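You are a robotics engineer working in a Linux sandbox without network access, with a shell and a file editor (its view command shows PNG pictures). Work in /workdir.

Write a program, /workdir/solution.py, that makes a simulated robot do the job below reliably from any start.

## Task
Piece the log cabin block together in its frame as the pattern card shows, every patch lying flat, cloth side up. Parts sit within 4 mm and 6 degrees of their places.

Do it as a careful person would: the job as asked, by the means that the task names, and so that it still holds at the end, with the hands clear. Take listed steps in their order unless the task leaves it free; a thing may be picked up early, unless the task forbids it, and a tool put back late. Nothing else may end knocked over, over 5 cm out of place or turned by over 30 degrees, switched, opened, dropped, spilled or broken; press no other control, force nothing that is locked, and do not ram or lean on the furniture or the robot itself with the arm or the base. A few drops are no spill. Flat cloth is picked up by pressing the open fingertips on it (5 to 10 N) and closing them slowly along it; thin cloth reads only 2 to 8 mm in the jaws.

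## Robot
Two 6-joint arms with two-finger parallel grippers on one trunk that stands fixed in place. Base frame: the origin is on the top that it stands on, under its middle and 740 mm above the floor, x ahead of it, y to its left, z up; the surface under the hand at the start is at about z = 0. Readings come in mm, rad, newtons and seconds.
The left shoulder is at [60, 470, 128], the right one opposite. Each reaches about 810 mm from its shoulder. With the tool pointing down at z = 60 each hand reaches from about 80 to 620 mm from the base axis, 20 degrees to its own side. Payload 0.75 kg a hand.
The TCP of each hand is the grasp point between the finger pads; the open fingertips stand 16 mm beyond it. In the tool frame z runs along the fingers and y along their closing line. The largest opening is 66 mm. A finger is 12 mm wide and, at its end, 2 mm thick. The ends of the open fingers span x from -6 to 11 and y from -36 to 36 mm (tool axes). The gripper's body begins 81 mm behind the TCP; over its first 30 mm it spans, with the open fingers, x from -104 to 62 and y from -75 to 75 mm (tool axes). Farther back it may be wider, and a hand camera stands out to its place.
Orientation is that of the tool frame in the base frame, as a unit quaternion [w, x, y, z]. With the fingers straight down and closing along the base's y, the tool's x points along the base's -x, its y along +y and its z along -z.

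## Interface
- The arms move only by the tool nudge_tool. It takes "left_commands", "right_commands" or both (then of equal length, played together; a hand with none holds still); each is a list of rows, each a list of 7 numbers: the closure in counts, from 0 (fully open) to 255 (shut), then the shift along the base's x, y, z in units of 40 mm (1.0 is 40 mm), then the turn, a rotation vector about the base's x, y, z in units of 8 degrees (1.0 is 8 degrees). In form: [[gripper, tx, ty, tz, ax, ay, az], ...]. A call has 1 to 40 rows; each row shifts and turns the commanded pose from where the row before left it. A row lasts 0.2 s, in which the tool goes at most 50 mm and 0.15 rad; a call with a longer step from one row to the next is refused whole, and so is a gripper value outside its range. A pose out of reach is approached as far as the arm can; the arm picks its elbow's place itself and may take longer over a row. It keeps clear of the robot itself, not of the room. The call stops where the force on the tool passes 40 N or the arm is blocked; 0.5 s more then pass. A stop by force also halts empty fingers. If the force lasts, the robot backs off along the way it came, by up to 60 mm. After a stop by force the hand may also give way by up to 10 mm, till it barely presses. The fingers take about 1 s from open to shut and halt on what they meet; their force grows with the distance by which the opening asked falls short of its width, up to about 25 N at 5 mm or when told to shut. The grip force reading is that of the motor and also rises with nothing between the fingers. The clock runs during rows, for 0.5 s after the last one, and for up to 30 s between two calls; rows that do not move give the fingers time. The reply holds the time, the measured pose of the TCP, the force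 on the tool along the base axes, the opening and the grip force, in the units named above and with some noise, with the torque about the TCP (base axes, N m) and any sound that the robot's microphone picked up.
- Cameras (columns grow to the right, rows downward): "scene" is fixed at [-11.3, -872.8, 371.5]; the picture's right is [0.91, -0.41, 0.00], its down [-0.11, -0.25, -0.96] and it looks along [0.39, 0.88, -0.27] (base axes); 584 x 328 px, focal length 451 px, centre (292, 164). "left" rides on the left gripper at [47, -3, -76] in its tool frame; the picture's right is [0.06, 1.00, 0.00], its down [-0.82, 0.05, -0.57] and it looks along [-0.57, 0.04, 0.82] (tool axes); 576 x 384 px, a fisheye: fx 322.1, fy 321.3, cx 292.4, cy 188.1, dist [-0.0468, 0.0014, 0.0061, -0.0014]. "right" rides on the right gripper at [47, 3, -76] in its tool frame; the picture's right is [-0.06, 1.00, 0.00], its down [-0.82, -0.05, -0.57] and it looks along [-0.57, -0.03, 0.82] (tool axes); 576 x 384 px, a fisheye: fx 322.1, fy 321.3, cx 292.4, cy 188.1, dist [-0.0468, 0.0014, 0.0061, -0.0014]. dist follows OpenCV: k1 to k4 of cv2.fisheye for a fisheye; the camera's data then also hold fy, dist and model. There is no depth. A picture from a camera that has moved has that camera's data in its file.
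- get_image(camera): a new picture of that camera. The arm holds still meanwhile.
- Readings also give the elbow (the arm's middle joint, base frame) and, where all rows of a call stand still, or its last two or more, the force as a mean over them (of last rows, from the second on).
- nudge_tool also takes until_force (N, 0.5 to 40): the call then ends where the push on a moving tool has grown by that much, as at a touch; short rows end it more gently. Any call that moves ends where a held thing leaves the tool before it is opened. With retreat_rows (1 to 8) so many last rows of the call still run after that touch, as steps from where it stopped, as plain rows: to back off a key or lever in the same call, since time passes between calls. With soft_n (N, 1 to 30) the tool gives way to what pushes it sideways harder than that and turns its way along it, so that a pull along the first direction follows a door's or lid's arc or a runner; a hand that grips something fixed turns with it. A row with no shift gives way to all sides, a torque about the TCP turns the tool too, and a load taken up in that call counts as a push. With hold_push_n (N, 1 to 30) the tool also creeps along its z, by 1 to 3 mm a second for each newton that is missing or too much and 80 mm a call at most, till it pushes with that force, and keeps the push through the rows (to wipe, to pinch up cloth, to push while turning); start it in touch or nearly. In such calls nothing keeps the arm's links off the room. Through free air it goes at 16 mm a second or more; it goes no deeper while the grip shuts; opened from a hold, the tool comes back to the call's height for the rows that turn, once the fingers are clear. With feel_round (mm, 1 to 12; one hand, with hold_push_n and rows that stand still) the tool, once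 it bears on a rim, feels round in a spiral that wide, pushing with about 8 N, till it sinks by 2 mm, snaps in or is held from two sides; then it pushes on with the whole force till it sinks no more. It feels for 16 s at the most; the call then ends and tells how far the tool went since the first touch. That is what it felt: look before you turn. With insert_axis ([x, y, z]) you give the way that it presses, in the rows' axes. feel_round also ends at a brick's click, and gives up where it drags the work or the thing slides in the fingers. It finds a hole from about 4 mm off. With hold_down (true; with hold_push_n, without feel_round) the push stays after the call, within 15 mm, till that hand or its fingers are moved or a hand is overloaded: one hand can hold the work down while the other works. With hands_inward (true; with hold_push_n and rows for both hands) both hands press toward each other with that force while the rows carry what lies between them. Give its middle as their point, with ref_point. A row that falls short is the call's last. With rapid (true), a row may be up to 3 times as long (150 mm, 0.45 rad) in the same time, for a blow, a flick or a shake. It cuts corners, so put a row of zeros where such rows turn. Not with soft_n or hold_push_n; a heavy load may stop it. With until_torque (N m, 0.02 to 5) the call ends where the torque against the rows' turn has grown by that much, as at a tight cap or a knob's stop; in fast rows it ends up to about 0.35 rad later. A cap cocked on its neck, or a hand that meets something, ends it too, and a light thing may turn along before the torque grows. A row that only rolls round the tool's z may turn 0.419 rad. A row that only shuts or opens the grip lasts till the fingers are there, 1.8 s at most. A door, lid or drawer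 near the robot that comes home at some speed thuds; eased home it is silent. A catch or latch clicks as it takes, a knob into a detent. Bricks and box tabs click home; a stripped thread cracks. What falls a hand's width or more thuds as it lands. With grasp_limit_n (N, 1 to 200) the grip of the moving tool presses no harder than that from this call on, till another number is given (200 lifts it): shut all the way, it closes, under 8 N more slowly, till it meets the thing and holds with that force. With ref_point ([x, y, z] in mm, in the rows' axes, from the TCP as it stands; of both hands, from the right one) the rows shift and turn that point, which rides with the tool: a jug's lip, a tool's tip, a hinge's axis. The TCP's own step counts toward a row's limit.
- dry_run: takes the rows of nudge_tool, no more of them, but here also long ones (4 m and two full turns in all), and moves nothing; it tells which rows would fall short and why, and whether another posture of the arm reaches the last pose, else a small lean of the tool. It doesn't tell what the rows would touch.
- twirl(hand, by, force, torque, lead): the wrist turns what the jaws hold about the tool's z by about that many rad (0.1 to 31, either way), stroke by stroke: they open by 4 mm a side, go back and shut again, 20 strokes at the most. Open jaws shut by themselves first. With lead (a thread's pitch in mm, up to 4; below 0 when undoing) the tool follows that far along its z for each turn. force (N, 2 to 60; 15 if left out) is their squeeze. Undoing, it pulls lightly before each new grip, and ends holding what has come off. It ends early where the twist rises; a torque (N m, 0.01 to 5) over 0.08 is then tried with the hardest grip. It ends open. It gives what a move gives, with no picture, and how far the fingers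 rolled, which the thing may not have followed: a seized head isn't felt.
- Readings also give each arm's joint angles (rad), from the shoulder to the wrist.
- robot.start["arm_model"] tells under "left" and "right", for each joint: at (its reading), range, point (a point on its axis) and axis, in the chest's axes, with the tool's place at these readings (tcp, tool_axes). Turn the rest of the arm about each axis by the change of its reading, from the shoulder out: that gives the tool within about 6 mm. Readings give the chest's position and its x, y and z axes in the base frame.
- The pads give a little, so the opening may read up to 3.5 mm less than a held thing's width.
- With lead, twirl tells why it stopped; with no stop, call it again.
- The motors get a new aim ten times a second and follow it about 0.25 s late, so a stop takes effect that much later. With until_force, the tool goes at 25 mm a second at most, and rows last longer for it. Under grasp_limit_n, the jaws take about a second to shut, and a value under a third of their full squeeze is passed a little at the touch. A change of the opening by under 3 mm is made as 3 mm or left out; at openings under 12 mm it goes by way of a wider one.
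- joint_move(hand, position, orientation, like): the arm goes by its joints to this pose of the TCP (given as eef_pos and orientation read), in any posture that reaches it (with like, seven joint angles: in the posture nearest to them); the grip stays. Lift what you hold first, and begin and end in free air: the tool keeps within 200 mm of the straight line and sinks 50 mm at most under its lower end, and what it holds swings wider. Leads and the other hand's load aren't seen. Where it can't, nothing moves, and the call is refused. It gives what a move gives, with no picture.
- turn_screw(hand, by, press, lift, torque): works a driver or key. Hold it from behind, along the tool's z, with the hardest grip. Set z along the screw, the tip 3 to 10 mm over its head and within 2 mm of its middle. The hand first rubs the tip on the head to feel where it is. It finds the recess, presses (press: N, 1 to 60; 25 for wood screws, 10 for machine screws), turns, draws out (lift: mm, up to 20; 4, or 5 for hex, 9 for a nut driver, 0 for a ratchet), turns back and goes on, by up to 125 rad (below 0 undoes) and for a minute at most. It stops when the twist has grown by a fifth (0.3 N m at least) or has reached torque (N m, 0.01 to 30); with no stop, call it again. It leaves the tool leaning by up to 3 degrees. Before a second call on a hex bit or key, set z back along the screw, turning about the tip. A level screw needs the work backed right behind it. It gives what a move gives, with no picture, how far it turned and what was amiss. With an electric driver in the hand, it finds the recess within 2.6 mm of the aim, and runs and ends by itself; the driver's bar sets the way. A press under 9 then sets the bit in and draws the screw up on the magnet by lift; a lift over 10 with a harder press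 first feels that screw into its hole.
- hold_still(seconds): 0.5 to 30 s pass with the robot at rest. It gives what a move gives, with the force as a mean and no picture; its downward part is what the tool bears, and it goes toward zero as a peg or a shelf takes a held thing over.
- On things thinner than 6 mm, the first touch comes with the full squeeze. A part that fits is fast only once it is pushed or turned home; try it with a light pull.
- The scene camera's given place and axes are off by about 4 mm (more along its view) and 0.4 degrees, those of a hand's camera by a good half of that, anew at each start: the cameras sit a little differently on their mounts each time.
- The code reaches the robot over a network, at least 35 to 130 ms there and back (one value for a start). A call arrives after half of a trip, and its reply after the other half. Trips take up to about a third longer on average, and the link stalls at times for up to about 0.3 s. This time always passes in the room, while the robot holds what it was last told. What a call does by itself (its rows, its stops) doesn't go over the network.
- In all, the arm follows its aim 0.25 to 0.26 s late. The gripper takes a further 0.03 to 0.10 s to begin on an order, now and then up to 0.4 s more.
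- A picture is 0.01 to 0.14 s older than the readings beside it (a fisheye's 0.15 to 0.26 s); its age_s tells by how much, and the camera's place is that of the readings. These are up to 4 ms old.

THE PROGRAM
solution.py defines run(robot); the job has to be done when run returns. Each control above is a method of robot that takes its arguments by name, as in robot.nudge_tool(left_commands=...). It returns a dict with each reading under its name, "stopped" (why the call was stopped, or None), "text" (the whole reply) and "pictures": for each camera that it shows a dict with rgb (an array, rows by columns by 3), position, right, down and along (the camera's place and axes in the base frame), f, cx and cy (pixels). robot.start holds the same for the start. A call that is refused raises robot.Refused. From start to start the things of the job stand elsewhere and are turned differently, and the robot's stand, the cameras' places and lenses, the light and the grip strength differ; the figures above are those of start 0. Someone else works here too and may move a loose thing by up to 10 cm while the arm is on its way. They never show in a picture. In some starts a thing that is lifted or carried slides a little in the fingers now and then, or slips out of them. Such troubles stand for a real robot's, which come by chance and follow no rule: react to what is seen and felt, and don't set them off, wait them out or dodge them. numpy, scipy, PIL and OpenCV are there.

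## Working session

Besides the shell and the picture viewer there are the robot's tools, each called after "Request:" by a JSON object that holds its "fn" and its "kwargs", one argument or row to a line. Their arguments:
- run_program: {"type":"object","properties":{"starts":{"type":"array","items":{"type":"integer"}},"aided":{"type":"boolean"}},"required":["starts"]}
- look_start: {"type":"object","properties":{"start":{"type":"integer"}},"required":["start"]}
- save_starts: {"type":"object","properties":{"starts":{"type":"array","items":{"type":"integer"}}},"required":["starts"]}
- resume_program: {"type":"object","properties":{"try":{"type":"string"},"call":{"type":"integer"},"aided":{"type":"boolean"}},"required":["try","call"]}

Start 0 reads:
t: 0.0
left_eef_pos: [349.3, 43.2, 209.0]
left_orientation: [-0.004, 0.004, 1.0, 0.006]
left_contact_force: [0.8, -1.1, 0.9]
left_wrist_torque: [0.03, -0.01, 0.01]
left_width: 65.9
left_finger_force: 0.1
left_joint angles: [0.974, 0.651, 0.0, 0.658, 0.002, 1.85, 0.967]
left_elbow: [189.0, 280.1, 331.1]
right_eef_pos: [308.7, -282.5, 312.5]
right_orientation: [-0.005, 0.0, 1.0, -0.004]
right_contact_force: [0.4, 1.4, 0.2]
right_wrist_torque: [0.0, -0.03, 0.03]
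right_width: 65.9
right_finger_force: 0.1
right_joint angles: [0.646, -0.113, 0.0, 1.417, 0.0, 1.854, 0.644]
right_elbow: [80.0, -455.1, 433.0]
chest position: [0.1, -0.0, 128.1]
chest axes: [[1.0, -0.0002, 0.0], [0.0002, 1.0, 0.0], [0.0, 0.0, 1.0]]
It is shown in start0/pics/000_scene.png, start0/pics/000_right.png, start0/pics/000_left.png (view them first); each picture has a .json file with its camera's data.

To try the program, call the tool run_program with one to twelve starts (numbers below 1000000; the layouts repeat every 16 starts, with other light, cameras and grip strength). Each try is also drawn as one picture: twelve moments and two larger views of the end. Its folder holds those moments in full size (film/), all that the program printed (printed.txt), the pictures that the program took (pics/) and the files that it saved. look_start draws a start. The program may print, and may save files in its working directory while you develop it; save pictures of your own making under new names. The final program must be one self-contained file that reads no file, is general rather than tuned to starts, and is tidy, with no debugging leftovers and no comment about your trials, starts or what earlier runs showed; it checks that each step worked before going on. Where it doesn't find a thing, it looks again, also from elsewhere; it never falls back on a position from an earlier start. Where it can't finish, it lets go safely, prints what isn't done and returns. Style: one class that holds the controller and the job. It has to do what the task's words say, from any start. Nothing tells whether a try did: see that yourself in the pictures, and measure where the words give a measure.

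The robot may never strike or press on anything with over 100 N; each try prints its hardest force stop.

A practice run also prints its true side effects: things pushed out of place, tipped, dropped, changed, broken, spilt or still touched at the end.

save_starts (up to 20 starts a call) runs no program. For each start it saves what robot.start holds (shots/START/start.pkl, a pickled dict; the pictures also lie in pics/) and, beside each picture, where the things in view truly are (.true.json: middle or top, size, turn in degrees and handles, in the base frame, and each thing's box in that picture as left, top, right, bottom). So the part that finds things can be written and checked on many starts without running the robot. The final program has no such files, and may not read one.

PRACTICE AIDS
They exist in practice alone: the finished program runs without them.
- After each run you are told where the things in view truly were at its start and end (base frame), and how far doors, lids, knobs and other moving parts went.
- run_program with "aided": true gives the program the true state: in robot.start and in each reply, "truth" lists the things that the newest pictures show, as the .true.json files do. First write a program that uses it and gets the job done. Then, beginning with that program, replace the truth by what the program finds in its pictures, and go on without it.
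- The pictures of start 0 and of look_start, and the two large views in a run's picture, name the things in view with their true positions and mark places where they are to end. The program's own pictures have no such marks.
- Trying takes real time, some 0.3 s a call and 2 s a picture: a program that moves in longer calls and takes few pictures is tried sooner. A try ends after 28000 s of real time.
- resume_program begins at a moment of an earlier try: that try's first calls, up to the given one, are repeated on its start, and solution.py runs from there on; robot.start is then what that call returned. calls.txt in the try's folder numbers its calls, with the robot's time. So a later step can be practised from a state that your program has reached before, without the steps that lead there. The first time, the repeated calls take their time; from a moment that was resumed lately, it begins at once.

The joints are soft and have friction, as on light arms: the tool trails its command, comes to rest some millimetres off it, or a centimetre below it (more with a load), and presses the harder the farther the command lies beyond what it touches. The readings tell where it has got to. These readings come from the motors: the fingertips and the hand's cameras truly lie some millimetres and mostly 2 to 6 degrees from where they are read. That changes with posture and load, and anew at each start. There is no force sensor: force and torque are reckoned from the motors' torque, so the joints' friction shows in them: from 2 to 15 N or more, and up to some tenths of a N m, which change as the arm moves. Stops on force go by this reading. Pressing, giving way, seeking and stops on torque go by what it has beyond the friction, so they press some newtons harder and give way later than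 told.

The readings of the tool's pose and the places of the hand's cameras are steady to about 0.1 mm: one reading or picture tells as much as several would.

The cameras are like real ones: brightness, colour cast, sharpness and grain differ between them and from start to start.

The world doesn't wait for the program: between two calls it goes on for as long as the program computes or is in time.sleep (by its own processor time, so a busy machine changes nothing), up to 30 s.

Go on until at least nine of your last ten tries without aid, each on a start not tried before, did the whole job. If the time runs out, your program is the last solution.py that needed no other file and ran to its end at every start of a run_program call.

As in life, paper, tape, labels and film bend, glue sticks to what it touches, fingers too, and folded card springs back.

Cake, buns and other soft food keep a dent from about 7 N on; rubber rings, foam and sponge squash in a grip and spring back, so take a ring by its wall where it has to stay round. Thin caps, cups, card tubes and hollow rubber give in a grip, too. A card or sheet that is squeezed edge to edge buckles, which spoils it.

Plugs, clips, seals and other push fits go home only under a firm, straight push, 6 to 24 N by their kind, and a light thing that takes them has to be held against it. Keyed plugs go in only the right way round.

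```bash
cd /workdir; ls -laR . | head -50; cat start0/pics/*.json; nproc; free -g; python3 -c "import cv2,scipy,numpy;print(cv2.__version__,scipy.__version__,numpy.__version__)"
```

```text
.:
total 16
drwxr-xr-x  4 agent agent 4096 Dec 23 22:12 .
drwxr-xr-x 22 root  root  4096 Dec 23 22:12 ..
drwxr-xr-x  2 agent agent 4096 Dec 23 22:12 pics
drwxr-xr-x  3 agent agent 4096 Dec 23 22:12 start0

./pics:
total 8
drwxr-xr-x 2 agent agent 4096 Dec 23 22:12 .
drwxr-xr-x 4 agent agent 4096 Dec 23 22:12 ..

./start0:
total 12
drwxr-xr-x 3 agent agent 4096 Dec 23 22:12 .
drwxr-xr-x 4 agent agent 4096 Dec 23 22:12 ..
drwxr-xr-x 2 agent agent 4096 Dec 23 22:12 pics

./start0/pics:
total 900
drwxr-xr-x 2 agent agent   4096 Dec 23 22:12 .
drwxr-xr-x 3 agent agent   4096 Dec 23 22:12 ..
-rw-r--r-- 1 agent agent    271 Jan  1  1970 000_left.json
-rw-r--r-- 1 agent agent 315686 Jan  1  1970 000_left.png
-rw-r--r-- 1 agent agent    274 Jan  1  1970 000_right.json
-rw-r--r-- 1 agent agent 295900 Jan  1  1970 000_right.png
-rw-r--r-- 1 agent agent    195 Jan  1  1970 000_scene.json
-rw-r--r-- 1 agent agent 281468 Jan  1  1970 000_scene.png
{"position": [302.8, 39.5, 285.9], "right": [-0.0498, 0.9987, 0.0138], "down": [0.8221, 0.0332, 0.5684], "along": [0.5672, 0.0397, -0.8226], "f": 322.1, "cx": 292.4, "cy": 188.1, "fy": 321.3, "dist": [-0.0468, 0.0014, 0.0061, -0.0014], "model": "fisheye", "age_s": 0.171}{"position": [262.6, -279.1, 388.2], "right": [0.0608, 0.9981, -0.0098], "down": [0.8228, -0.0446, 0.5667], "along": [0.5651, -0.0424, -0.8239], "f": 322.1, "cx": 292.4, "cy": 188.1, "fy": 321.3, "dist": [-0.0468, 0.0014, 0.0061, -0.0014], "model": "fisheye", "age_s": 0.21}{"position": [-11.3, -872.8, 371.5], "right": [0.9134, -0.407, 0.0], "down": [-0.1115, -0.2501, -0.9618], "along": [0.3915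, 0.8785, -0.2739], "f": 450.6, "cx": 292.0, "cy": 164.0, "age_s": 0.114}2
               total        used        free      shared  buff/cache   available
Mem:               3           0           3           0           0           3
Swap:              0           0           0
4.12.0 1.16.1 2.3.5
```

View /workdir/start0/pics/000_scene.png

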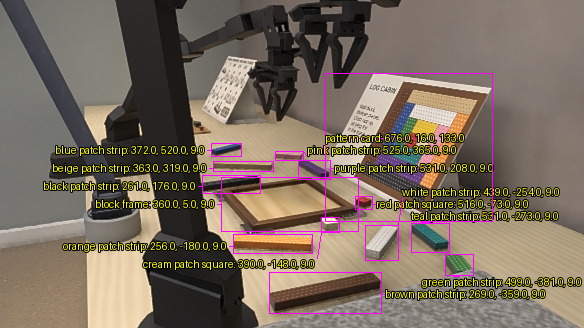

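View /workdir/start0/pics/000_right.png

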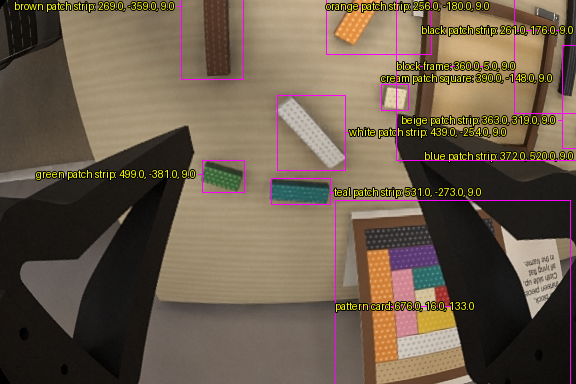

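View /workdir/start0/pics/000_left.png

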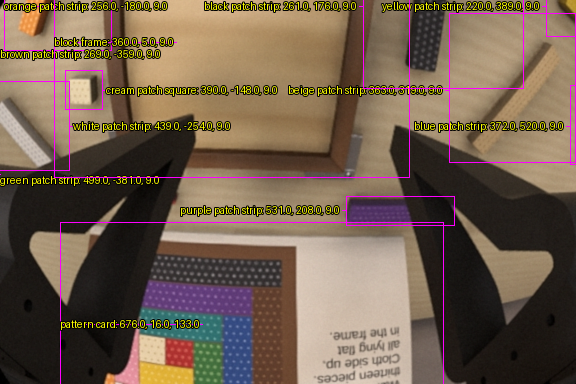

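Request:
{"fn": "save_starts", "kwargs": {
  "starts": [0,1,2,3,4,5,6,7,8,9,10,11,12,13,14,15]
}}

```text
shots/0: start.pkl, pics/000_scene.true.json, pics/000_right.true.json, pics/000_left.true.json
shots/1: start.pkl, pics/000_scene.true.json, pics/000_right.true.json, pics/000_left.true.json
shots/2: start.pkl, pics/000_scene.true.json, pics/000_right.true.json, pics/000_left.true.json
shots/3: start.pkl, pics/000_scene.true.json, pics/000_right.true.json, pics/000_left.true.json
shots/4: start.pkl, pics/000_scene.true.json, pics/000_right.true.json, pics/000_left.true.json
shots/5: start.pkl, pics/000_scene.true.json, pics/000_right.true.json, pics/000_left.true.json
shots/6: start.pkl, pics/000_scene.true.json, pics/000_right.true.json, pics/000_left.true.json
shots/7: start.pkl, pics/000_scene.true.json, pics/000_right.true.json, pics/000_left.true.json
shots/8: start.pkl, pics/000_scene.true.json, pics/000_right.true.json, pics/000_left.true.json
shots/9: start.pkl, pics/000_scene.true.json, pics/000_right.true.json, pics/000_left.true.json
shots/10: start.pkl, pics/000_scene.true.json, pics/000_right.true.json, pics/000_left.true.json
shots/11: start.pkl, pics/000_scene.true.json, pics/000_right.true.json, pics/000_left.true.json
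shots/12: start.pkl, pics/000_scene.true.json, pics/000_right.true.json, pics/000_left.true.json
shots/13: start.pkl, pics/000_scene.true.json, pics/000_right.true.json, pics/000_left.true.json
shots/14: start.pkl, pics/000_scene.true.json, pics/000_right.true.json, pics/000_left.true.json
shots/15: start.pkl, pics/000_scene.true.json, pics/000_right.true.json, pics/000_left.true.json
```

Request:
{"fn": "look_start", "kwargs": {
  "start": 1
}}

```text
t: 0.0
left_eef_pos: [288.1, -12.2, 209.5]
left_orientation: [-0.002, 0.003, 1.0, 0.007]
left_contact_force: [0.2, 0.0, 0.7]
left_wrist_torque: [0.03, 0.01, 0.02]
left_width: 65.9
left_finger_force: 0.0
left_joint angles: [1.129, 0.86, 0.0, 0.262, 0.0, 2.035, 1.124]
left_elbow: [174.0, 229.1, 279.0]
right_eef_pos: [264.9, -371.9, 236.6]
right_orientation: [-0.005, 0.0, 1.0, -0.003]
right_contact_force: [-0.4, 0.1, -0.2]
right_wrist_torque: [0.0, -0.02, -0.03]
right_width: 65.9
right_finger_force: 0.1
right_joint angles: [0.447, -0.428, 0.0, 1.963, 0.0, 1.618, 0.445]
right_elbow: [-2.9, -499.9, 426.0]
chest position: [-0.0, 0.0, 128.0]
chest axes: [[1.0, -0.0002, 0.0], [0.0002, 1.0, 0.0], [0.0, 0.0, 1.0]]
pictures: runs/002_start1/pics/000_scene.png, runs/002_start1/pics/000_right.png, runs/002_start1/pics/000_left.png
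```

```bash
cd /workdir; ls -R shots/0 runs; cat shots/0/pics/000_scene.true.json; python3 -c "
import pickle
s=pickle.load(open('shots/0/start.pkl','rb'))
for k,v in s.items():
    if k=='pictures':
        for c,p in v.items(): print(c,{a:(b if a!='rgb' else b.shape) for a,b in p.items()})
    else: print(k,':',v)
"
```

```text
runs:
002_start1

runs/002_start1:
pics

runs/002_start1/pics:
000_left.json
000_left.png
000_right.json
000_right.png
000_scene.json
000_scene.png

shots/0:
pics
start.pkl

shots/0/pics:
000_left.json
000_left.png
000_left.true.json
000_right.json
000_right.png
000_right.true.json
000_scene.json
000_scene.png
000_scene.true.json
{"time_s": 0.0, "things": [{"name": "red patch square", "centre": [516.0, -73.0, 9.0], "size": [27.0, 27.0, 18.0], "yaw": -160.0, "tilt": 0, "foot_top_z": [0.0, 18.0], "box": [355, 196, 372, 209]}, {"name": "cream patch square", "centre": [390.0, -148.0, 9.0], "size": [27.0, 27.0, 18.0], "yaw": 84.0, "tilt": 0, "foot_top_z": [0.0, 18.0], "box": [321, 217, 339, 232]}, {"name": "yellow patch strip", "centre": [220.0, 389.0, 9.0], "size": [55.0, 27.0, 18.0], "yaw": 78.0, "tilt": 0, "foot_top_z": [0.0, 18.0]}, {"name": "green patch strip", "centre": [499.0, -381.0, 9.0], "size": [55.0, 27.0, 18.0], "yaw": -113.0, "tilt": 0, "foot_top_z": [0.0, 18.0], "box": [445, 254, 473, 275]}, {"name": "teal patch strip", "centre": [531.0, -273.0, 9.0], "size": [83.0, 27.0, 18.0], "yaw": -98.0, "tilt": 0, "foot_top_z": [0.0, 18.0], "box": [411, 223, 449, 252]}, {"name": "pink patch strip", "centre": [525.0, 365.0, 9.0], "size": [83.0, 27.0, 18.0], "yaw": -39.0, "tilt": 0, "foot_top_z": [0.0, 18.0], "box": [275, 151, 303, 160]}, {"name": "white patch strip", "centre": [439.0, -254.0, 9.0], "size": [111.0, 27.0, 18.0], "yaw": 38.0, "tilt":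 0, "foot_top_z": [0.0, 18.0], "box": [365, 225, 398, 260]}, {"name": "blue patch strip", "centre": [372.0, 520.0, 9.0], "size": [111.0, 27.0, 18.0], "yaw": -153.0, "tilt": 0, "foot_top_z": [0.0, 18.0], "box": [211, 143, 241, 156]}, {"name": "purple patch strip", "centre": [531.0, 208.0, 9.0], "size": [139.0, 27.0, 18.0], "yaw": 91.0, "tilt": 0, "foot_top_z": [0.0, 18.0], "box": [298, 160, 330, 179]}, {"name": "orange patch strip", "centre": [256.0, -180.0, 9.0], "size": [139.0, 27.0, 18.0], "yaw": -30.0, "tilt": 0, "foot_top_z": [0.0, 18.0], "box": [233, 234, 312, 253]}, {"name": "beige patch strip", "centre": [363.0, 319.0, 9.0], "size": [167.0, 27.0, 18.0], "yaw": -30.0, "tilt": 0, "foot_top_z": [0.0, 18.0], "box": [213, 161, 273, 171]}, {"name": "brown patch strip", "centre": [269.0, -359.0, 9.0], "size": [167.0, 27.0, 18.0], "yaw": 177.0, "tilt": 0, "foot_top_z": [0.0, 18.0], "box": [269, 272, 381, 313]}, {"name": "black patch strip", "centre": [261.0, 176.0, 9.0], "size": [195.0, 27.0, 18.0], "yaw": 2.0, "tilt": 0, "foot_top_z": [0.0, 18.0], "box": [202, 175, 260, 193]}, {"name": "block frame", "centre": [360.0, 5.0, 9.0], "size": [234.0, 234.0, 18.0], "yaw": -90.0, "tilt": 0, "foot_top_z": [0.0, 18.0], "box": [221, 177, 358, 231]}, {"name": "pattern card", "centre": [676.0, 16.0, 133.0], "size": [420.0, 193.0, 265.0], "yaw": -90.0, "tilt": 0, "foot_top_z": [0.0, 265.0], "box": [325, 73, 492, 221]}]}stopped : None
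text : t: 0.0
left_eef_pos: [349.3, 43.2, 209.0]
left_orientation: [-0.004, 0.004, 1.0, 0.006]
left_contact_force: [0.8, -1.1, 0.9]
left_wrist_torque: [0.03, -0.01, 0.01]
left_width: 65.9
left_finger_force: 0.1
left_joint angles: [0.974, 0.651, 0.0, 0.658, 0.002, 1.85, 0.967]
left_elbow: [189.0, 280.1, 331.1]
right_eef_pos: [308.7, -282.5, 312.5]
right_orientation: [-0.005, 0.0, 1.0, -0.004]
right_contact_force: [0.4, 1.4, 0.2]
right_wrist_torque: [0.0, -0.03, 0.03]
right_width: 65.9
right_finger_force: 0.1
right_joint angles: [0.646, -0.113, 0.0, 1.417, 0.0, 1.854, 0.644]
right_elbow: [80.0, -455.1, 433.0]
chest position: [0.1, -0.0, 128.1]
chest axes: [[1.0, -0.0002, 0.0], [0.0002, 1.0, 0.0], [0.0, 0.0, 1.0]]
t : 0.0
left_eef_pos : [349.3, 43.2, 209.0]
left_orientation : [-0.004, 0.004, 1.0, 0.006]
left_contact_force : [0.8, -1.1, 0.9]
left_wrist_torque : [0.03, -0.01, 0.01]
left_width : 65.9
left_finger_force : 0.1
left_joint angles : [0.974, 0.651, 0.0, 0.658, 0.002, 1.85, 0.967]
left_elbow : [189.0, 280.1, 331.1]
right_eef_pos : [308.7, -282.5, 312.5]
right_orientation : [-0.005, 0.0, 1.0, -0.004]
right_contact_force : [0.4, 1.4, 0.2]
right_wrist_torque : [0.0, -0.03, 0.03]
right_width : 65.9
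right_finger_force : 0.1
right_joint angles : [0.646, -0.113, 0.0, 1.417, 0.0, 1.854, 0.644]
right_elbow : [80.0, -455.1, 433.0]
chest position : [0.1, -0.0, 128.1]
chest axes : [[1.0, -0.0002, 0.0], [0.0002, 1.0, 0.0], [0.0, 0.0, 1.0]]
scene {'position': array([ -11.3, -872.8,  371.5]), 'right': array([ 0.9134, -0.407 ,  0.    ]), 'down': array([-0.1115, -0.2501, -0.9618]), 'along': array([ 0.3915,  0.8785, -0.2739]), 'f': 450.6, 'cx': 292.0, 'cy': 164.0, 'age_s': 0.114, 'rgb': (328, 584, 3)}
right {'position': array([ 262.6, -279.1,  388.2]), 'right': array([ 0.0608,  0.9981, -0.0098]), 'down': array([ 0.8228, -0.0446,  0.5667]), 'along': array([ 0.5651, -0.0424, -0.8239]), 'f': 322.1, 'cx': 292.4, 'cy': 188.1, 'fy': 321.3, 'dist': array([-0.0468,  0.0014,  0.0061, -0.0014]), 'model': 'fisheye', 'age_s': 0.21, 'rgb': (384, 576, 3)}
left {'position': array([302.8,  39.5, 285.9]), 'right': array([-0.0498,  0.9987,  0.0138]), 'down': array([0.8221, 0.0332, 0.5684]), 'along': array([ 0.5672,  0.0397, -0.8226]), 'f': 322.1, 'cx': 292.4, 'cy': 188.1, 'fy': 321.3, 'dist': array([-0.0468,  0.0014,  0.0061, -0.0014]), 'model': 'fisheye', 'age_s': 0.171, 'rgb': (384, 576, 3)}
arm_model : {'left': {'at': [0.97477, 0.65066, 0.0, 0.65747, 0.00105, 1.84987, 0.96604], 'range': [[-3.05433, 3.05433], [-1.81514, 1.22173], [0.0, 0.0], [0.03491, 3.10669], [-3.05433, 3.05433], [-1.8326, 2.19911], [-3.05433, 3.05433]], 'point': [[60.0, 470.0, -48.0], [60.0, 470.0, 0.0], [60.0, 470.0, 0.0], [188.6, 280.4, 202.7], [297.0, 120.6, 254.6], [351.2, 40.7, 280.6], [350.2, 42.0, 175.9]], 'axis': [[0.0, 0.0, -1.0], [0.8276, 0.5614, 0.0], [0.0, 0.0, 0.0], [0.8276, 0.5614, 0.0], [-0.5421, 0.7992, -0.2597], [0.8277, 0.5611, -0.0011], [0.0101, -0.013, 0.9999]], 'slides': [False, False, False, False, False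, False, False], 'tcp': [349.3, 43.3, 80.9], 'tool_axes': [[-0.9999, 0.0081, 0.0094], [0.0082, 0.9999, 0.0129], [-0.0093, 0.013, -0.9999]]}, 'right': {'at': [0.64647, -0.11345, 0.0, 1.41651, 0.0, 1.85354, 0.6449], 'range': [[-3.05433, 3.05433], [-1.81514, 1.22173], [0.0, 0.0], [0.03491, 3.10669], [-3.05433, 3.05433], [-1.8326, 2.19911], [-3.05433, 3.05433]], 'point': [[60.0, -470.0, -48.0], [60.0, -470.0, 0.0], [60.0, -470.0, 0.0], [80.1, -454.8, 304.8], [234.1, -338.6, 357.8], [311.1, -280.6, 384.2], [309.8, -281.5, 279.5]], 'axis': [[0.0, 0.0, 1.0], [-0.6023, 0.7982, 0.0], [0.0, 0.0, 0.0], [-0.6023, 0.7982, 0.0], [0.7698, 0.5809, 0.2646], [-0.6023, 0.7982, 0.0], [-0.012, -0.009, -0.9999]], 'slides': [False, False, False, False, False, False, False], 'tcp': [308.7, -282.4, 184.5], 'tool_axes': [[-0.9999, -0.0008, 0.0112], [-0.0009, 1.0, -0.009], [-0.0112, -0.009, -0.9999]]}}
```

View /workdir/runs/002_start1/pics/000_scene.png

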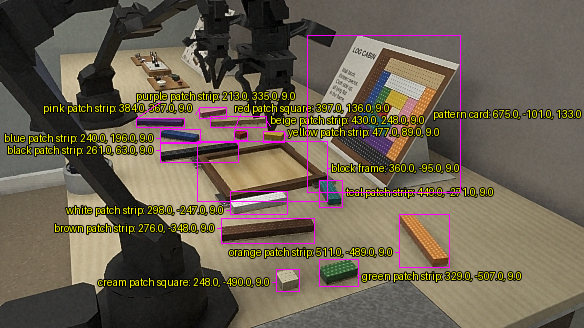

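```bash
cd /workdir; cat > tab.py <<'E'
import json,pickle,glob
import numpy as np
for s in range(16):
    T={}
    for c in ['scene','left','right']:
        for t in json.load(open(f'shots/{s}/pics/000_{c}.true.json'))['things']:
            T[t['name']]=t
    st=pickle.load(open(f'shots/{s}/start.pkl','rb'))
    print('==',s,st['left_eef_pos'],st['right_eef_pos'],st['pictures']['scene']['position'],st['pictures']['scene']['f'],st['pictures']['left']['f'],st['chest position'])
    print('  '+'; '.join(f"{n.split()[0]} {int(t['size'][0])}x{int(t['size'][1])}x{int(t['size'][2])} ({t['centre'][0]:.0f},{t['centre'][1]:.0f},{t['centre'][2]:.0f}) {t['yaw']:.0f}"+(f" tilt{t['tilt']}" if t['tilt'] else '') for n,t in T.items()))
E
python3 tab.py
python3 -c "
import pickle,numpy as np,cv2
for c in ['scene','left','right']:
  for g in range(2):
    ims=[pickle.load(open(f'shots/{s}/start.pkl','rb'))['pictures'][c]['rgb'] for s in range(g*8,g*8+8)]
    ims.append(ims[0]*0)
    m=np.vstack([np.hstack(ims[i*3:i*3+3]) for i in range(3)])
    cv2.imwrite(f'pics/m_{c}{g}.png',m[:,:,::-1])
"
```

```text
== 0 [349.3, 43.2, 209.0] [308.7, -282.5, 312.5] [ -11.3 -872.8  371.5] 450.6 322.1 [0.1, -0.0, 128.1]
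  red 27x27x18 (516,-73,9) -160; cream 27x27x18 (390,-148,9) 84; yellow 55x27x18 (220,389,9) 78; green 55x27x18 (499,-381,9) -113; teal 83x27x18 (531,-273,9) -98; pink 83x27x18 (525,365,9) -39; white 111x27x18 (439,-254,9) 38; blue 111x27x18 (372,520,9) -153; purple 139x27x18 (531,208,9) 91; orange 139x27x18 (256,-180,9) -30; beige 167x27x18 (363,319,9) -30; brown 167x27x18 (269,-359,9) 177; black 195x27x18 (261,176,9) 2; block 234x234x18 (360,5,9) -90; pattern 420x193x265 (676,16,133) -90
== 1 [288.1, -12.2, 209.5] [264.9, -371.9, 236.6] [   6.8 -995.3  452.4] 450.6 322.1 [-0.0, 0.0, 128.0]
  red 27x27x18 (397,136,9) -163; cream 27x27x18 (248,-490,9) 178; yellow 55x27x18 (477,89,9) -42; green 55x27x18 (329,-507,9) -2; teal 83x27x18 (449,-271,9) 76; pink 83x27x18 (384,367,9) 5; white 111x27x18 (298,-247,9) -3; blue 111x27x18 (240,196,9) 133; purple 139x27x18 (213,335,9) -29; orange 139x27x18 (511,-489,9) -105; beige 167x27x18 (430,248,9) -14; brown 167x27x18 (276,-348,9) -14; black 195x27x18 (261,63,9) -3; block 234x234x18 (360,-95,9) -90; pattern 420x193x265 (675,-101,133) -94
== 2 [334.1, 110.3, 209.5] [370.6, -191.1, 210.7] [ -60.3 1590.6  801.2] 450.6 322.1 [-0.0, 0.0, 128.0]
  red 27x27x18 (386,418,9) 39; cream 27x27x18 (299,-179,9) 119; yellow 55x27x18 (591,325,9) 85; green 55x27x18 (517,-371,9) 89; teal 83x27x18 (460,-395,9) 95; pink 83x27x18 (423,282,9) 155; white 111x27x18 (140,-99,9) -81; blue 111x27x18 (217,229,9) 12; purple 139x27x18 (263,397,9) -137; orange 139x27x18 (276,-322,9) -103; beige 167x27x18 (231,299,9) -4; brown 167x27x18 (429,-260,9) 170; black 195x27x18 (394,197,9) 1; block 234x234x18 (360,5,9) -90; pattern 420x193x265 (687,-35,133) -96
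== 3 [347.6, 59.3, 208.7] [370.5, -281.8, 260.5] [ -84.2 -863.6  502.7] 450.6 322.1 [-0.2, 0.0, 128.1]
  red 27x27x18 (494,200,9) 127; cream 27x27x18 (520,-125,9) -100; yellow 55x27x18 (474,410,9) -58; green 55x27x18 (616,-313,9) -59; teal 83x27x18 (516,-241,9) 92; pink 83x27x18 (158,53,9) 84; white 111x27x18 (114,-55,9) -164; blue 111x27x18 (150,286,9) 99; purple 139x27x18 (313,432,9) -93; orange 139x27x18 (334,-378,9) 177; beige 167x27x18 (438,281,9) 12; brown 167x27x18 (396,-254,9) -66; black 195x27x18 (338,191,9) 2; block 234x234x18 (360,5,9) -90; pattern 420x193x265 (655,-23,133) -92
== 4 [324.2, 140.0, 282.0] [313.0, -163.5, 257.4] [ 145.4 -862.5  436.9] 392.8 322.1 [0.0, 0.1, 128.1]
  red 27x27x18 (269,434,9) 37; cream 27x27x18 (467,-151,9) -58; yellow 55x27x18 (549,300,9) -172; green 55x27x18 (520,-265,9) -102; teal 83x27x18 (369,-218,9) 9; pink 83x27x18 (412,345,9) 80; white 111x27x18 (248,-190,9) -19; blue 111x27x18 (316,311,9) 113; purple 139x27x18 (437,494,9) 63; orange 139x27x18 (209,-348,9) 122; beige 167x27x18 (206,302,9) 64; brown 167x27x18 (182,-34,9) 72; black 195x27x18 (417,201,9) 9; block 234x234x18 (360,5,9) -90; pattern 420x193x265 (657,14,133) -90
== 5 [340.6, 89.8, 209.6] [304.0, -178.9, 265.0] [ -46.4 1627.6  698.1] 450.6 322.1 [0.1, -0.1, 128.0]
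  red 27x27x18 (246,269,9) 34; cream 27x27x18 (128,-193,9) -164; yellow 55x27x18 (336,396,9) -52; green 55x27x18 (466,-210,9) -137; teal 83x27x18 (476,-35,9) 83; pink 83x27x18 (463,169,9) 81; white 111x27x18 (312,-157,9) -13; blue 111x27x18 (349,256,9) -155; purple 139x27x18 (471,450,9) 14; orange 139x27x18 (210,-325,9) -139; beige 167x27x18 (117,284,9) 171; brown 167x27x18 (339,-367,9) 95; black 195x27x18 (228,171,9) 1; block 234x234x18 (310,5,9) -90; pattern 420x193x265 (641,29,133) -95
== 6 [350.9, 22.6, 208.2] [309.7, -341.9, 324.9] [ -82.3 1557.1  582.6] 450.6 322.1 [-0.1, 0.0, 128.0]
  red 27x27x18 (203,210,9) 79; cream 27x27x18 (223,-501,9) 148; yellow 55x27x18 (551,283,9) -79; green 55x27x18 (558,-345,9) -168; teal 83x27x18 (384,-400,9) 124; pink 83x27x18 (318,358,9) 62; white 111x27x18 (237,-381,9) 172; blue 111x27x18 (151,296,9) 130; purple 139x27x18 (455,371,9) 17; orange 139x27x18 (309,-260,9) -3; beige 167x27x18 (354,196,9) -177; brown 167x27x18 (407,-311,9) 2; black 195x27x18 (231,93,9) -23; block 234x234x18 (360,-95,9) -90; pattern 420x193x265 (637,-49,133) -102
== 7 [350.0, 39.2, 208.8] [341.9, -238.7, 257.1] [188.1 934.1 421.3] 393.8 322.1 [0.0, -0.1, 127.8]
  red 27x27x18 (494,160,9) 143; cream 27x27x18 (464,-189,9) 92; yellow 55x27x18 (310,458,9) 78; green 55x27x18 (514,-395,9) -1; teal 83x27x18 (401,-273,9) 163; pink 83x27x18 (287,365,9) -20; white 111x27x18 (253,-185,9) -20; blue 111x27x18 (602,263,9) 6; purple 139x27x18 (444,368,9) -106; orange 139x27x18 (381,-387,9) -48; beige 167x27x18 (297,305,9) 2; brown 167x27x18 (190,-308,9) -162; black 195x27x18 (309,216,9) -25; block 234x234x18 (360,5,9) -90; pattern 420x193x265 (670,-47,133) -98
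== 8 [339.2, 93.3, 209.4] [316.8, -155.6, 266.2] [-20.8 929.5 333.6] 450.6 322.1 [-0.0, -0.1, 128.1]
  red 27x27x18 (429,341,9) 21; cream 27x27x18 (461,-146,9) 59; yellow 55x27x18 (403,493,9) 2; green 55x27x18 (437,-363,9) -139; teal 83x27x18 (517,-146,9) -89; pink 83x27x18 (334,406,9) 131; white 111x27x18 (339,-301,9) -1; blue 111x27x18 (190,232,9) -92; purple 139x27x18 (550,401,9) 57; orange 139x27x18 (365,-224,9) -166; beige 167x27x18 (357,271,9) 0; brown 167x27x18 (137,-301,9) 159; black 195x27x18 (343,199,9) 10; block 234x234x18 (360,5,9) -90; pattern 420x193x265 (666,47,133) -85
== 9 [337.2, 102.8, 209.4] [373.0, -186.4, 210.3] [ 217.6 1007.6  356.8] 450.6 322.1 [0.1, -0.0, 128.0]
  red 27x27x18 (322,357,9) 72; cream 27x27x18 (589,-236,9) 124; yellow 55x27x18 (495,223,9) -15; green 55x27x18 (92,-128,9) 165; teal 83x27x18 (111,-281,9) -112; pink 83x27x18 (460,455,9) -172; white 111x27x18 (168,-112,9) -83; blue 111x27x18 (286,237,9) 8; purple 139x27x18 (211,362,9) 4; orange 139x27x18 (441,-392,9) -44; beige 167x27x18 (395,298,9) -3; brown 167x27x18 (416,-174,9) 160; black 195x27x18 (386,159,9) -2; block 234x234x18 (360,5,9) -90; pattern 420x193x265 (671,86,133) -95
== 10 [350.0, 42.2, 208.8] [341.9, -291.8, 211.7] [  34.8 -862.1  481.1] 450.6 322.1 [-0.3, 0.0, 128.0]
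  red 27x27x18 (136,260,9) -38; cream 27x27x18 (396,-290,9) 103; yellow 55x27x18 (248,275,9) 155; green 55x27x18 (325,-409,9) -14; teal 83x27x18 (462,-322,9) 81; pink 83x27x18 (334,494,9) -166; white 111x27x18 (330,-190,9) -4; blue 111x27x18 (412,202,9) 46; purple 139x27x18 (217,400,9) -40; orange 139x27x18 (230,-306,9) 0; beige 167x27x18 (383,328,9) 175; brown 167x27x18 (253,-245,9) 0; black 195x27x18 (199,188,9) 177; block 234x234x18 (310,5,9) -90; pattern 420x193x265 (621,-24,133) -85
== 11 [349.3, 47.9, 209.0] [334.1, -250.4, 246.6] [  71.3 -977.3  349.7] 450.6 322.1 [-0.0, -0.1, 128.0]
  red 27x27x18 (438,290,9) -129; cream 27x27x18 (208,-292,9) 173; yellow 55x27x18 (486,203,9) 82; green 55x27x18 (313,-413,9) -22; teal 83x27x18 (412,-224,9) 27; pink 83x27x18 (516,356,9) -18; white 111x27x18 (264,-244,9) 5; blue 111x27x18 (155,291,9) -173; purple 139x27x18 (224,436,9) 43; orange 139x27x18 (512,-409,9) -102; beige 167x27x18 (199,206,9) 170; brown 167x27x18 (435,-356,9) -98; black 195x27x18 (359,137,9) 4; block 234x234x18 (360,-45,9) -90; pattern 420x193x265 (655,58,133) -88
== 12 [348.9, 49.7, 209.3] [309.2, -170.5, 288.0] [-153.5 1642.5  640. ] 450.6 322.1 [-0.0, 0.1, 127.9]
  red 27x27x18 (431,233,9) -166; cream 27x27x18 (413,-336,9) 140; yellow 55x27x18 (242,431,9) 153; green 55x27x18 (291,-296,9) -147; teal 83x27x18 (487,-238,9) 26; pink 83x27x18 (197,270,9) -114; white 111x27x18 (210,-342,9) -72; blue 111x27x18 (348,325,9) -84; purple 139x27x18 (391,430,9) -13; orange 139x27x18 (341,-164,9) -166; beige 167x27x18 (614,403,9) -60; brown 167x27x18 (282,-236,9) -3; black 195x27x18 (328,162,9) -6; block 234x234x18 (360,5,9) -90; pattern 420x193x265 (634,59,133) -97
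== 13 [374.3, 184.2, 209.9] [329.1, -126.5, 209.4] [-91.6 912.8 417.5] 411.2 322.1 [0.1, -0.0, 127.9]
  red 27x27x18 (494,416,9) 77; cream 27x27x18 (478,-344,9) -155; yellow 55x27x18 (635,364,9) -143; green 55x27x18 (589,-212,9) -90; teal 83x27x18 (484,-221,9) 16; pink 83x27x18 (338,426,9) -17; white 111x27x18 (426,-144,9) 177; blue 111x27x18 (225,471,9) -106; purple 139x27x18 (436,292,9) 44; orange 139x27x18 (284,-323,9) -29; beige 167x27x18 (262,309,9) -145; brown 167x27x18 (155,-150,9) 177; black 195x27x18 (240,172,9) 172; block 234x234x18 (360,5,9) -90; pattern 420x193x265 (612,80,133) -89
== 14 [328.2, 128.4, 256.3] [313.9, -161.6, 252.5] [-377.5 -682.2  569.8] 450.6 322.1 [-0.2, 0.0, 128.0]
  red 27x27x18 (319,252,9) 90; cream 27x27x18 (414,-275,9) -62; yellow 55x27x18 (405,419,9) -98; green 55x27x18 (418,-195,9) 60; teal 83x27x18 (247,-408,9) -165; pink 83x27x18 (465,179,9) -156; white 111x27x18 (189,22,9) -70; blue 111x27x18 (277,451,9) -155; purple 139x27x18 (481,317,9) -173; orange 139x27x18 (518,-411,9) 177; beige 167x27x18 (196,293,9) -45; brown 167x27x18 (146,-148,9) -30; black 195x27x18 (229,173,9) -2; block 234x234x18 (360,5,9) -90; pattern 420x193x265 (663,18,133) -89
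== 15 [342.0, 83.6, 209.4] [340.9, -240.4, 211.1] [171.5 985.9 332.1] 450.6 322.1 [0.0, -0.1, 128.1]
  red 27x27x18 (447,376,9) -75; cream 27x27x18 (534,-354,9) -141; yellow 55x27x18 (534,251,9) -63; green 55x27x18 (475,-355,9) 65; teal 83x27x18 (209,-366,9) -86; pink 83x27x18 (544,373,9) 165; white 111x27x18 (243,-162,9) -17; blue 111x27x18 (158,30,9) -78; purple 139x27x18 (190,420,9) 76; orange 139x27x18 (380,-339,9) 82; beige 167x27x18 (325,284,9) 26; brown 167x27x18 (314,-227,9) -2; black 195x27x18 (261,187,9) -175; block 234x234x18 (360,5,9) -90; pattern 420x193x265 (686,10,133) -92
```

View /workdir/pics/m_scene0.png

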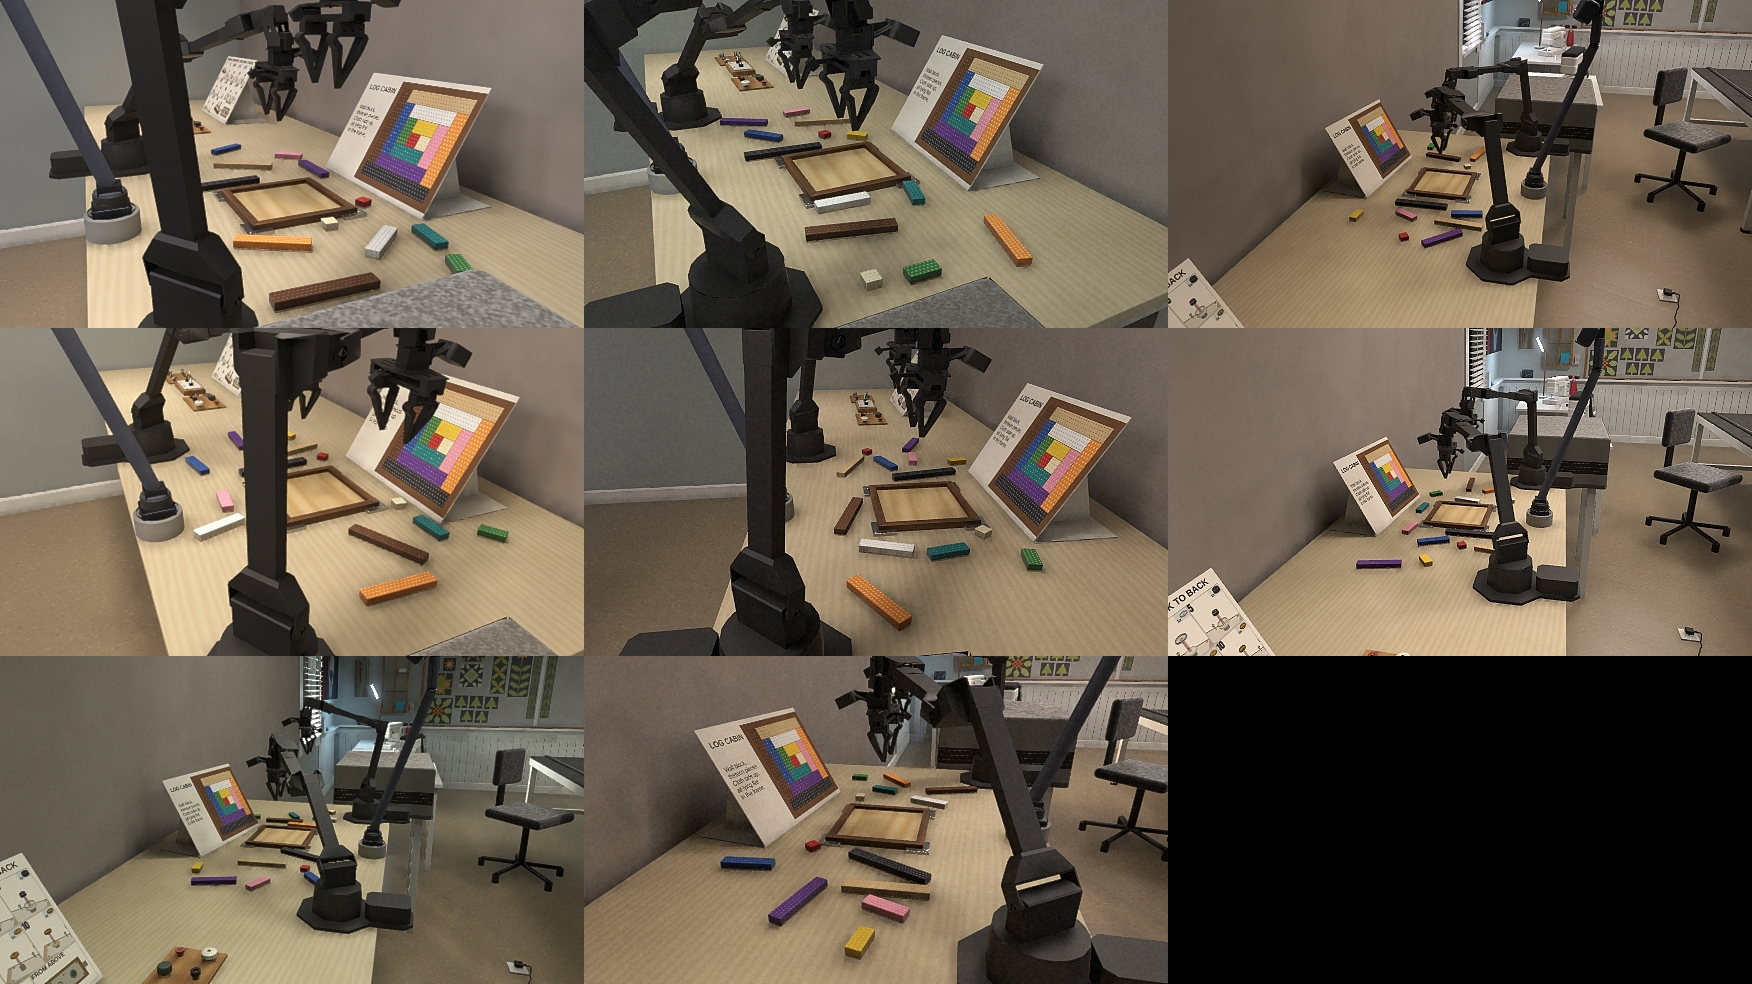

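View /workdir/pics/m_left0.png

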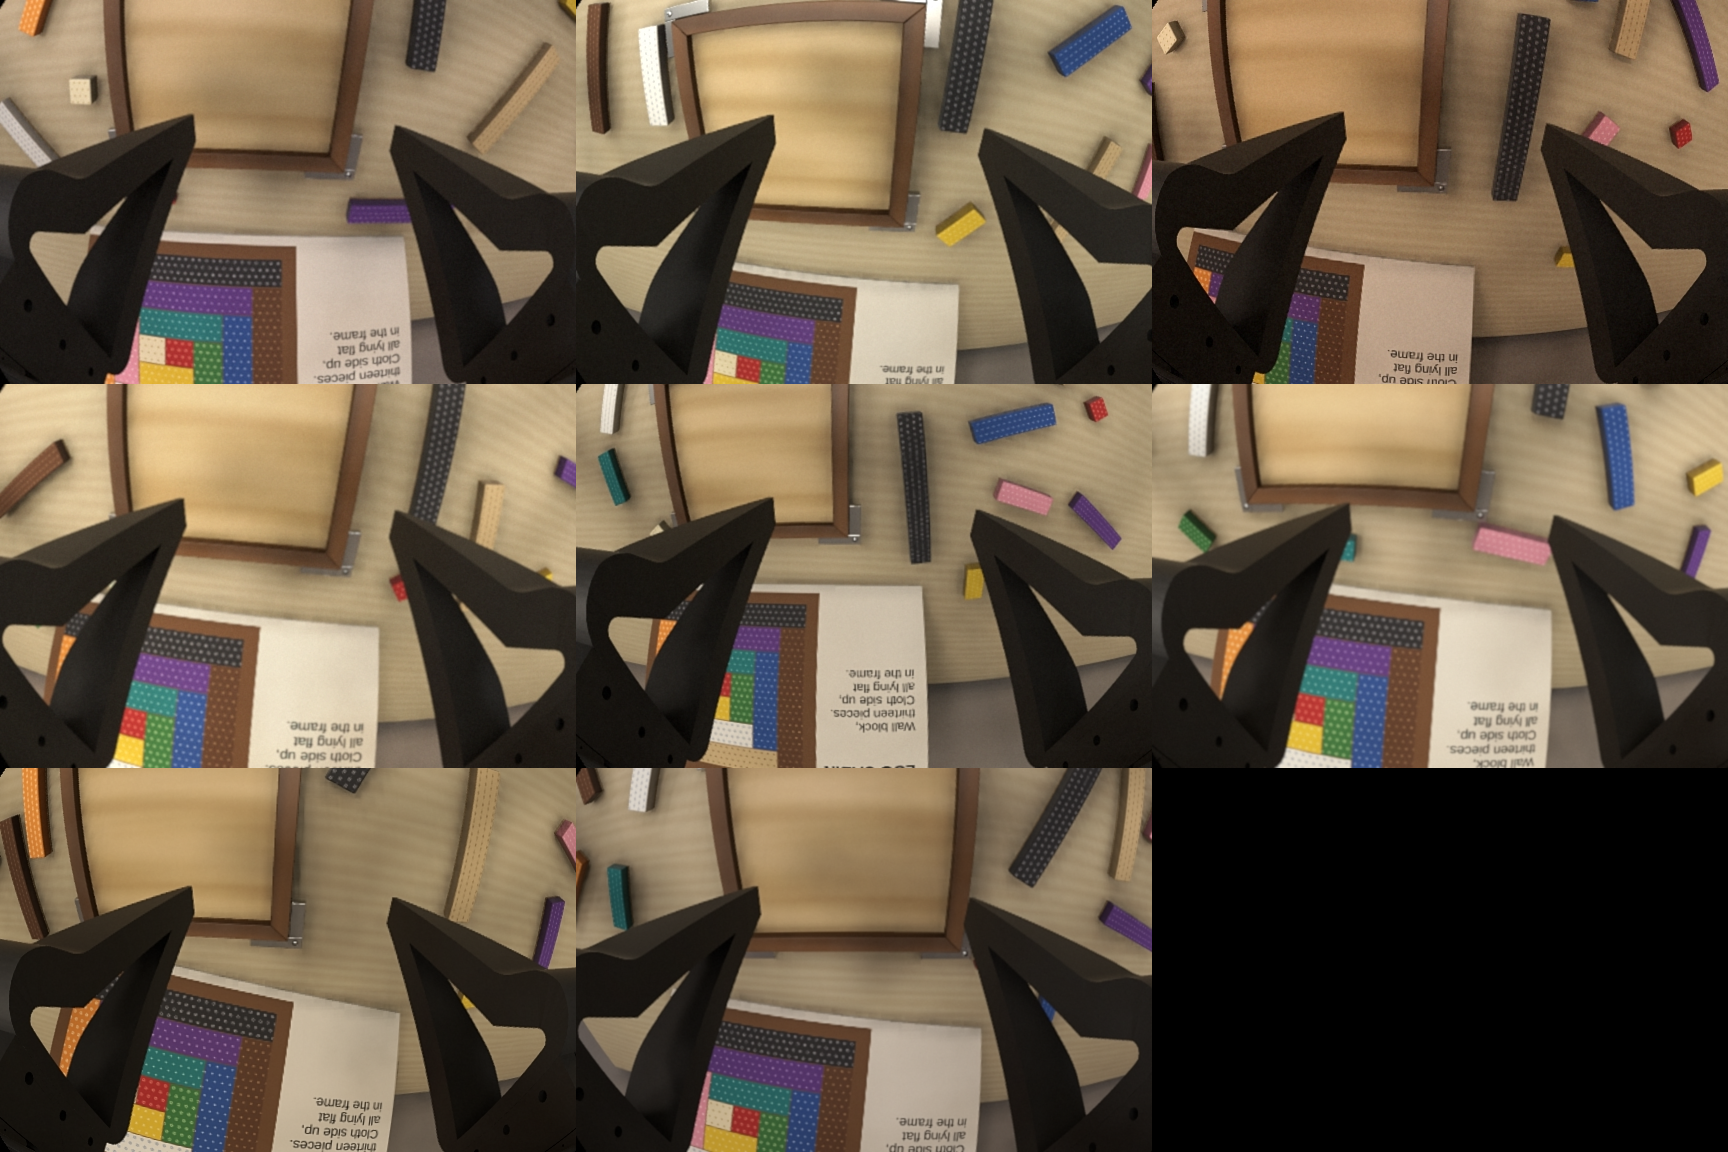

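```bash
cd /workdir; python3 -c "
import pickle,numpy as np,cv2,json
out=[]
for s in range(16):
    im=pickle.load(open(f'shots/{s}/start.pkl','rb'))['pictures']['scene']['rgb']
    t=[t for t in json.load(open(f'shots/{s}/pics/000_scene.true.json'))['things'] if t['name']=='pattern card'][0]
    l,tp,r,b=t['box']
    out.append(cv2.resize(im[max(tp,0):b,max(l,0):r],(400,360),interpolation=cv2.INTER_CUBIC))
m=np.vstack([np.hstack(out[i*4:i*4+4]) for i in range(4)])
cv2.imwrite('pics/cards.png',m[:,:,::-1])
"
```

```text
(no output)
```

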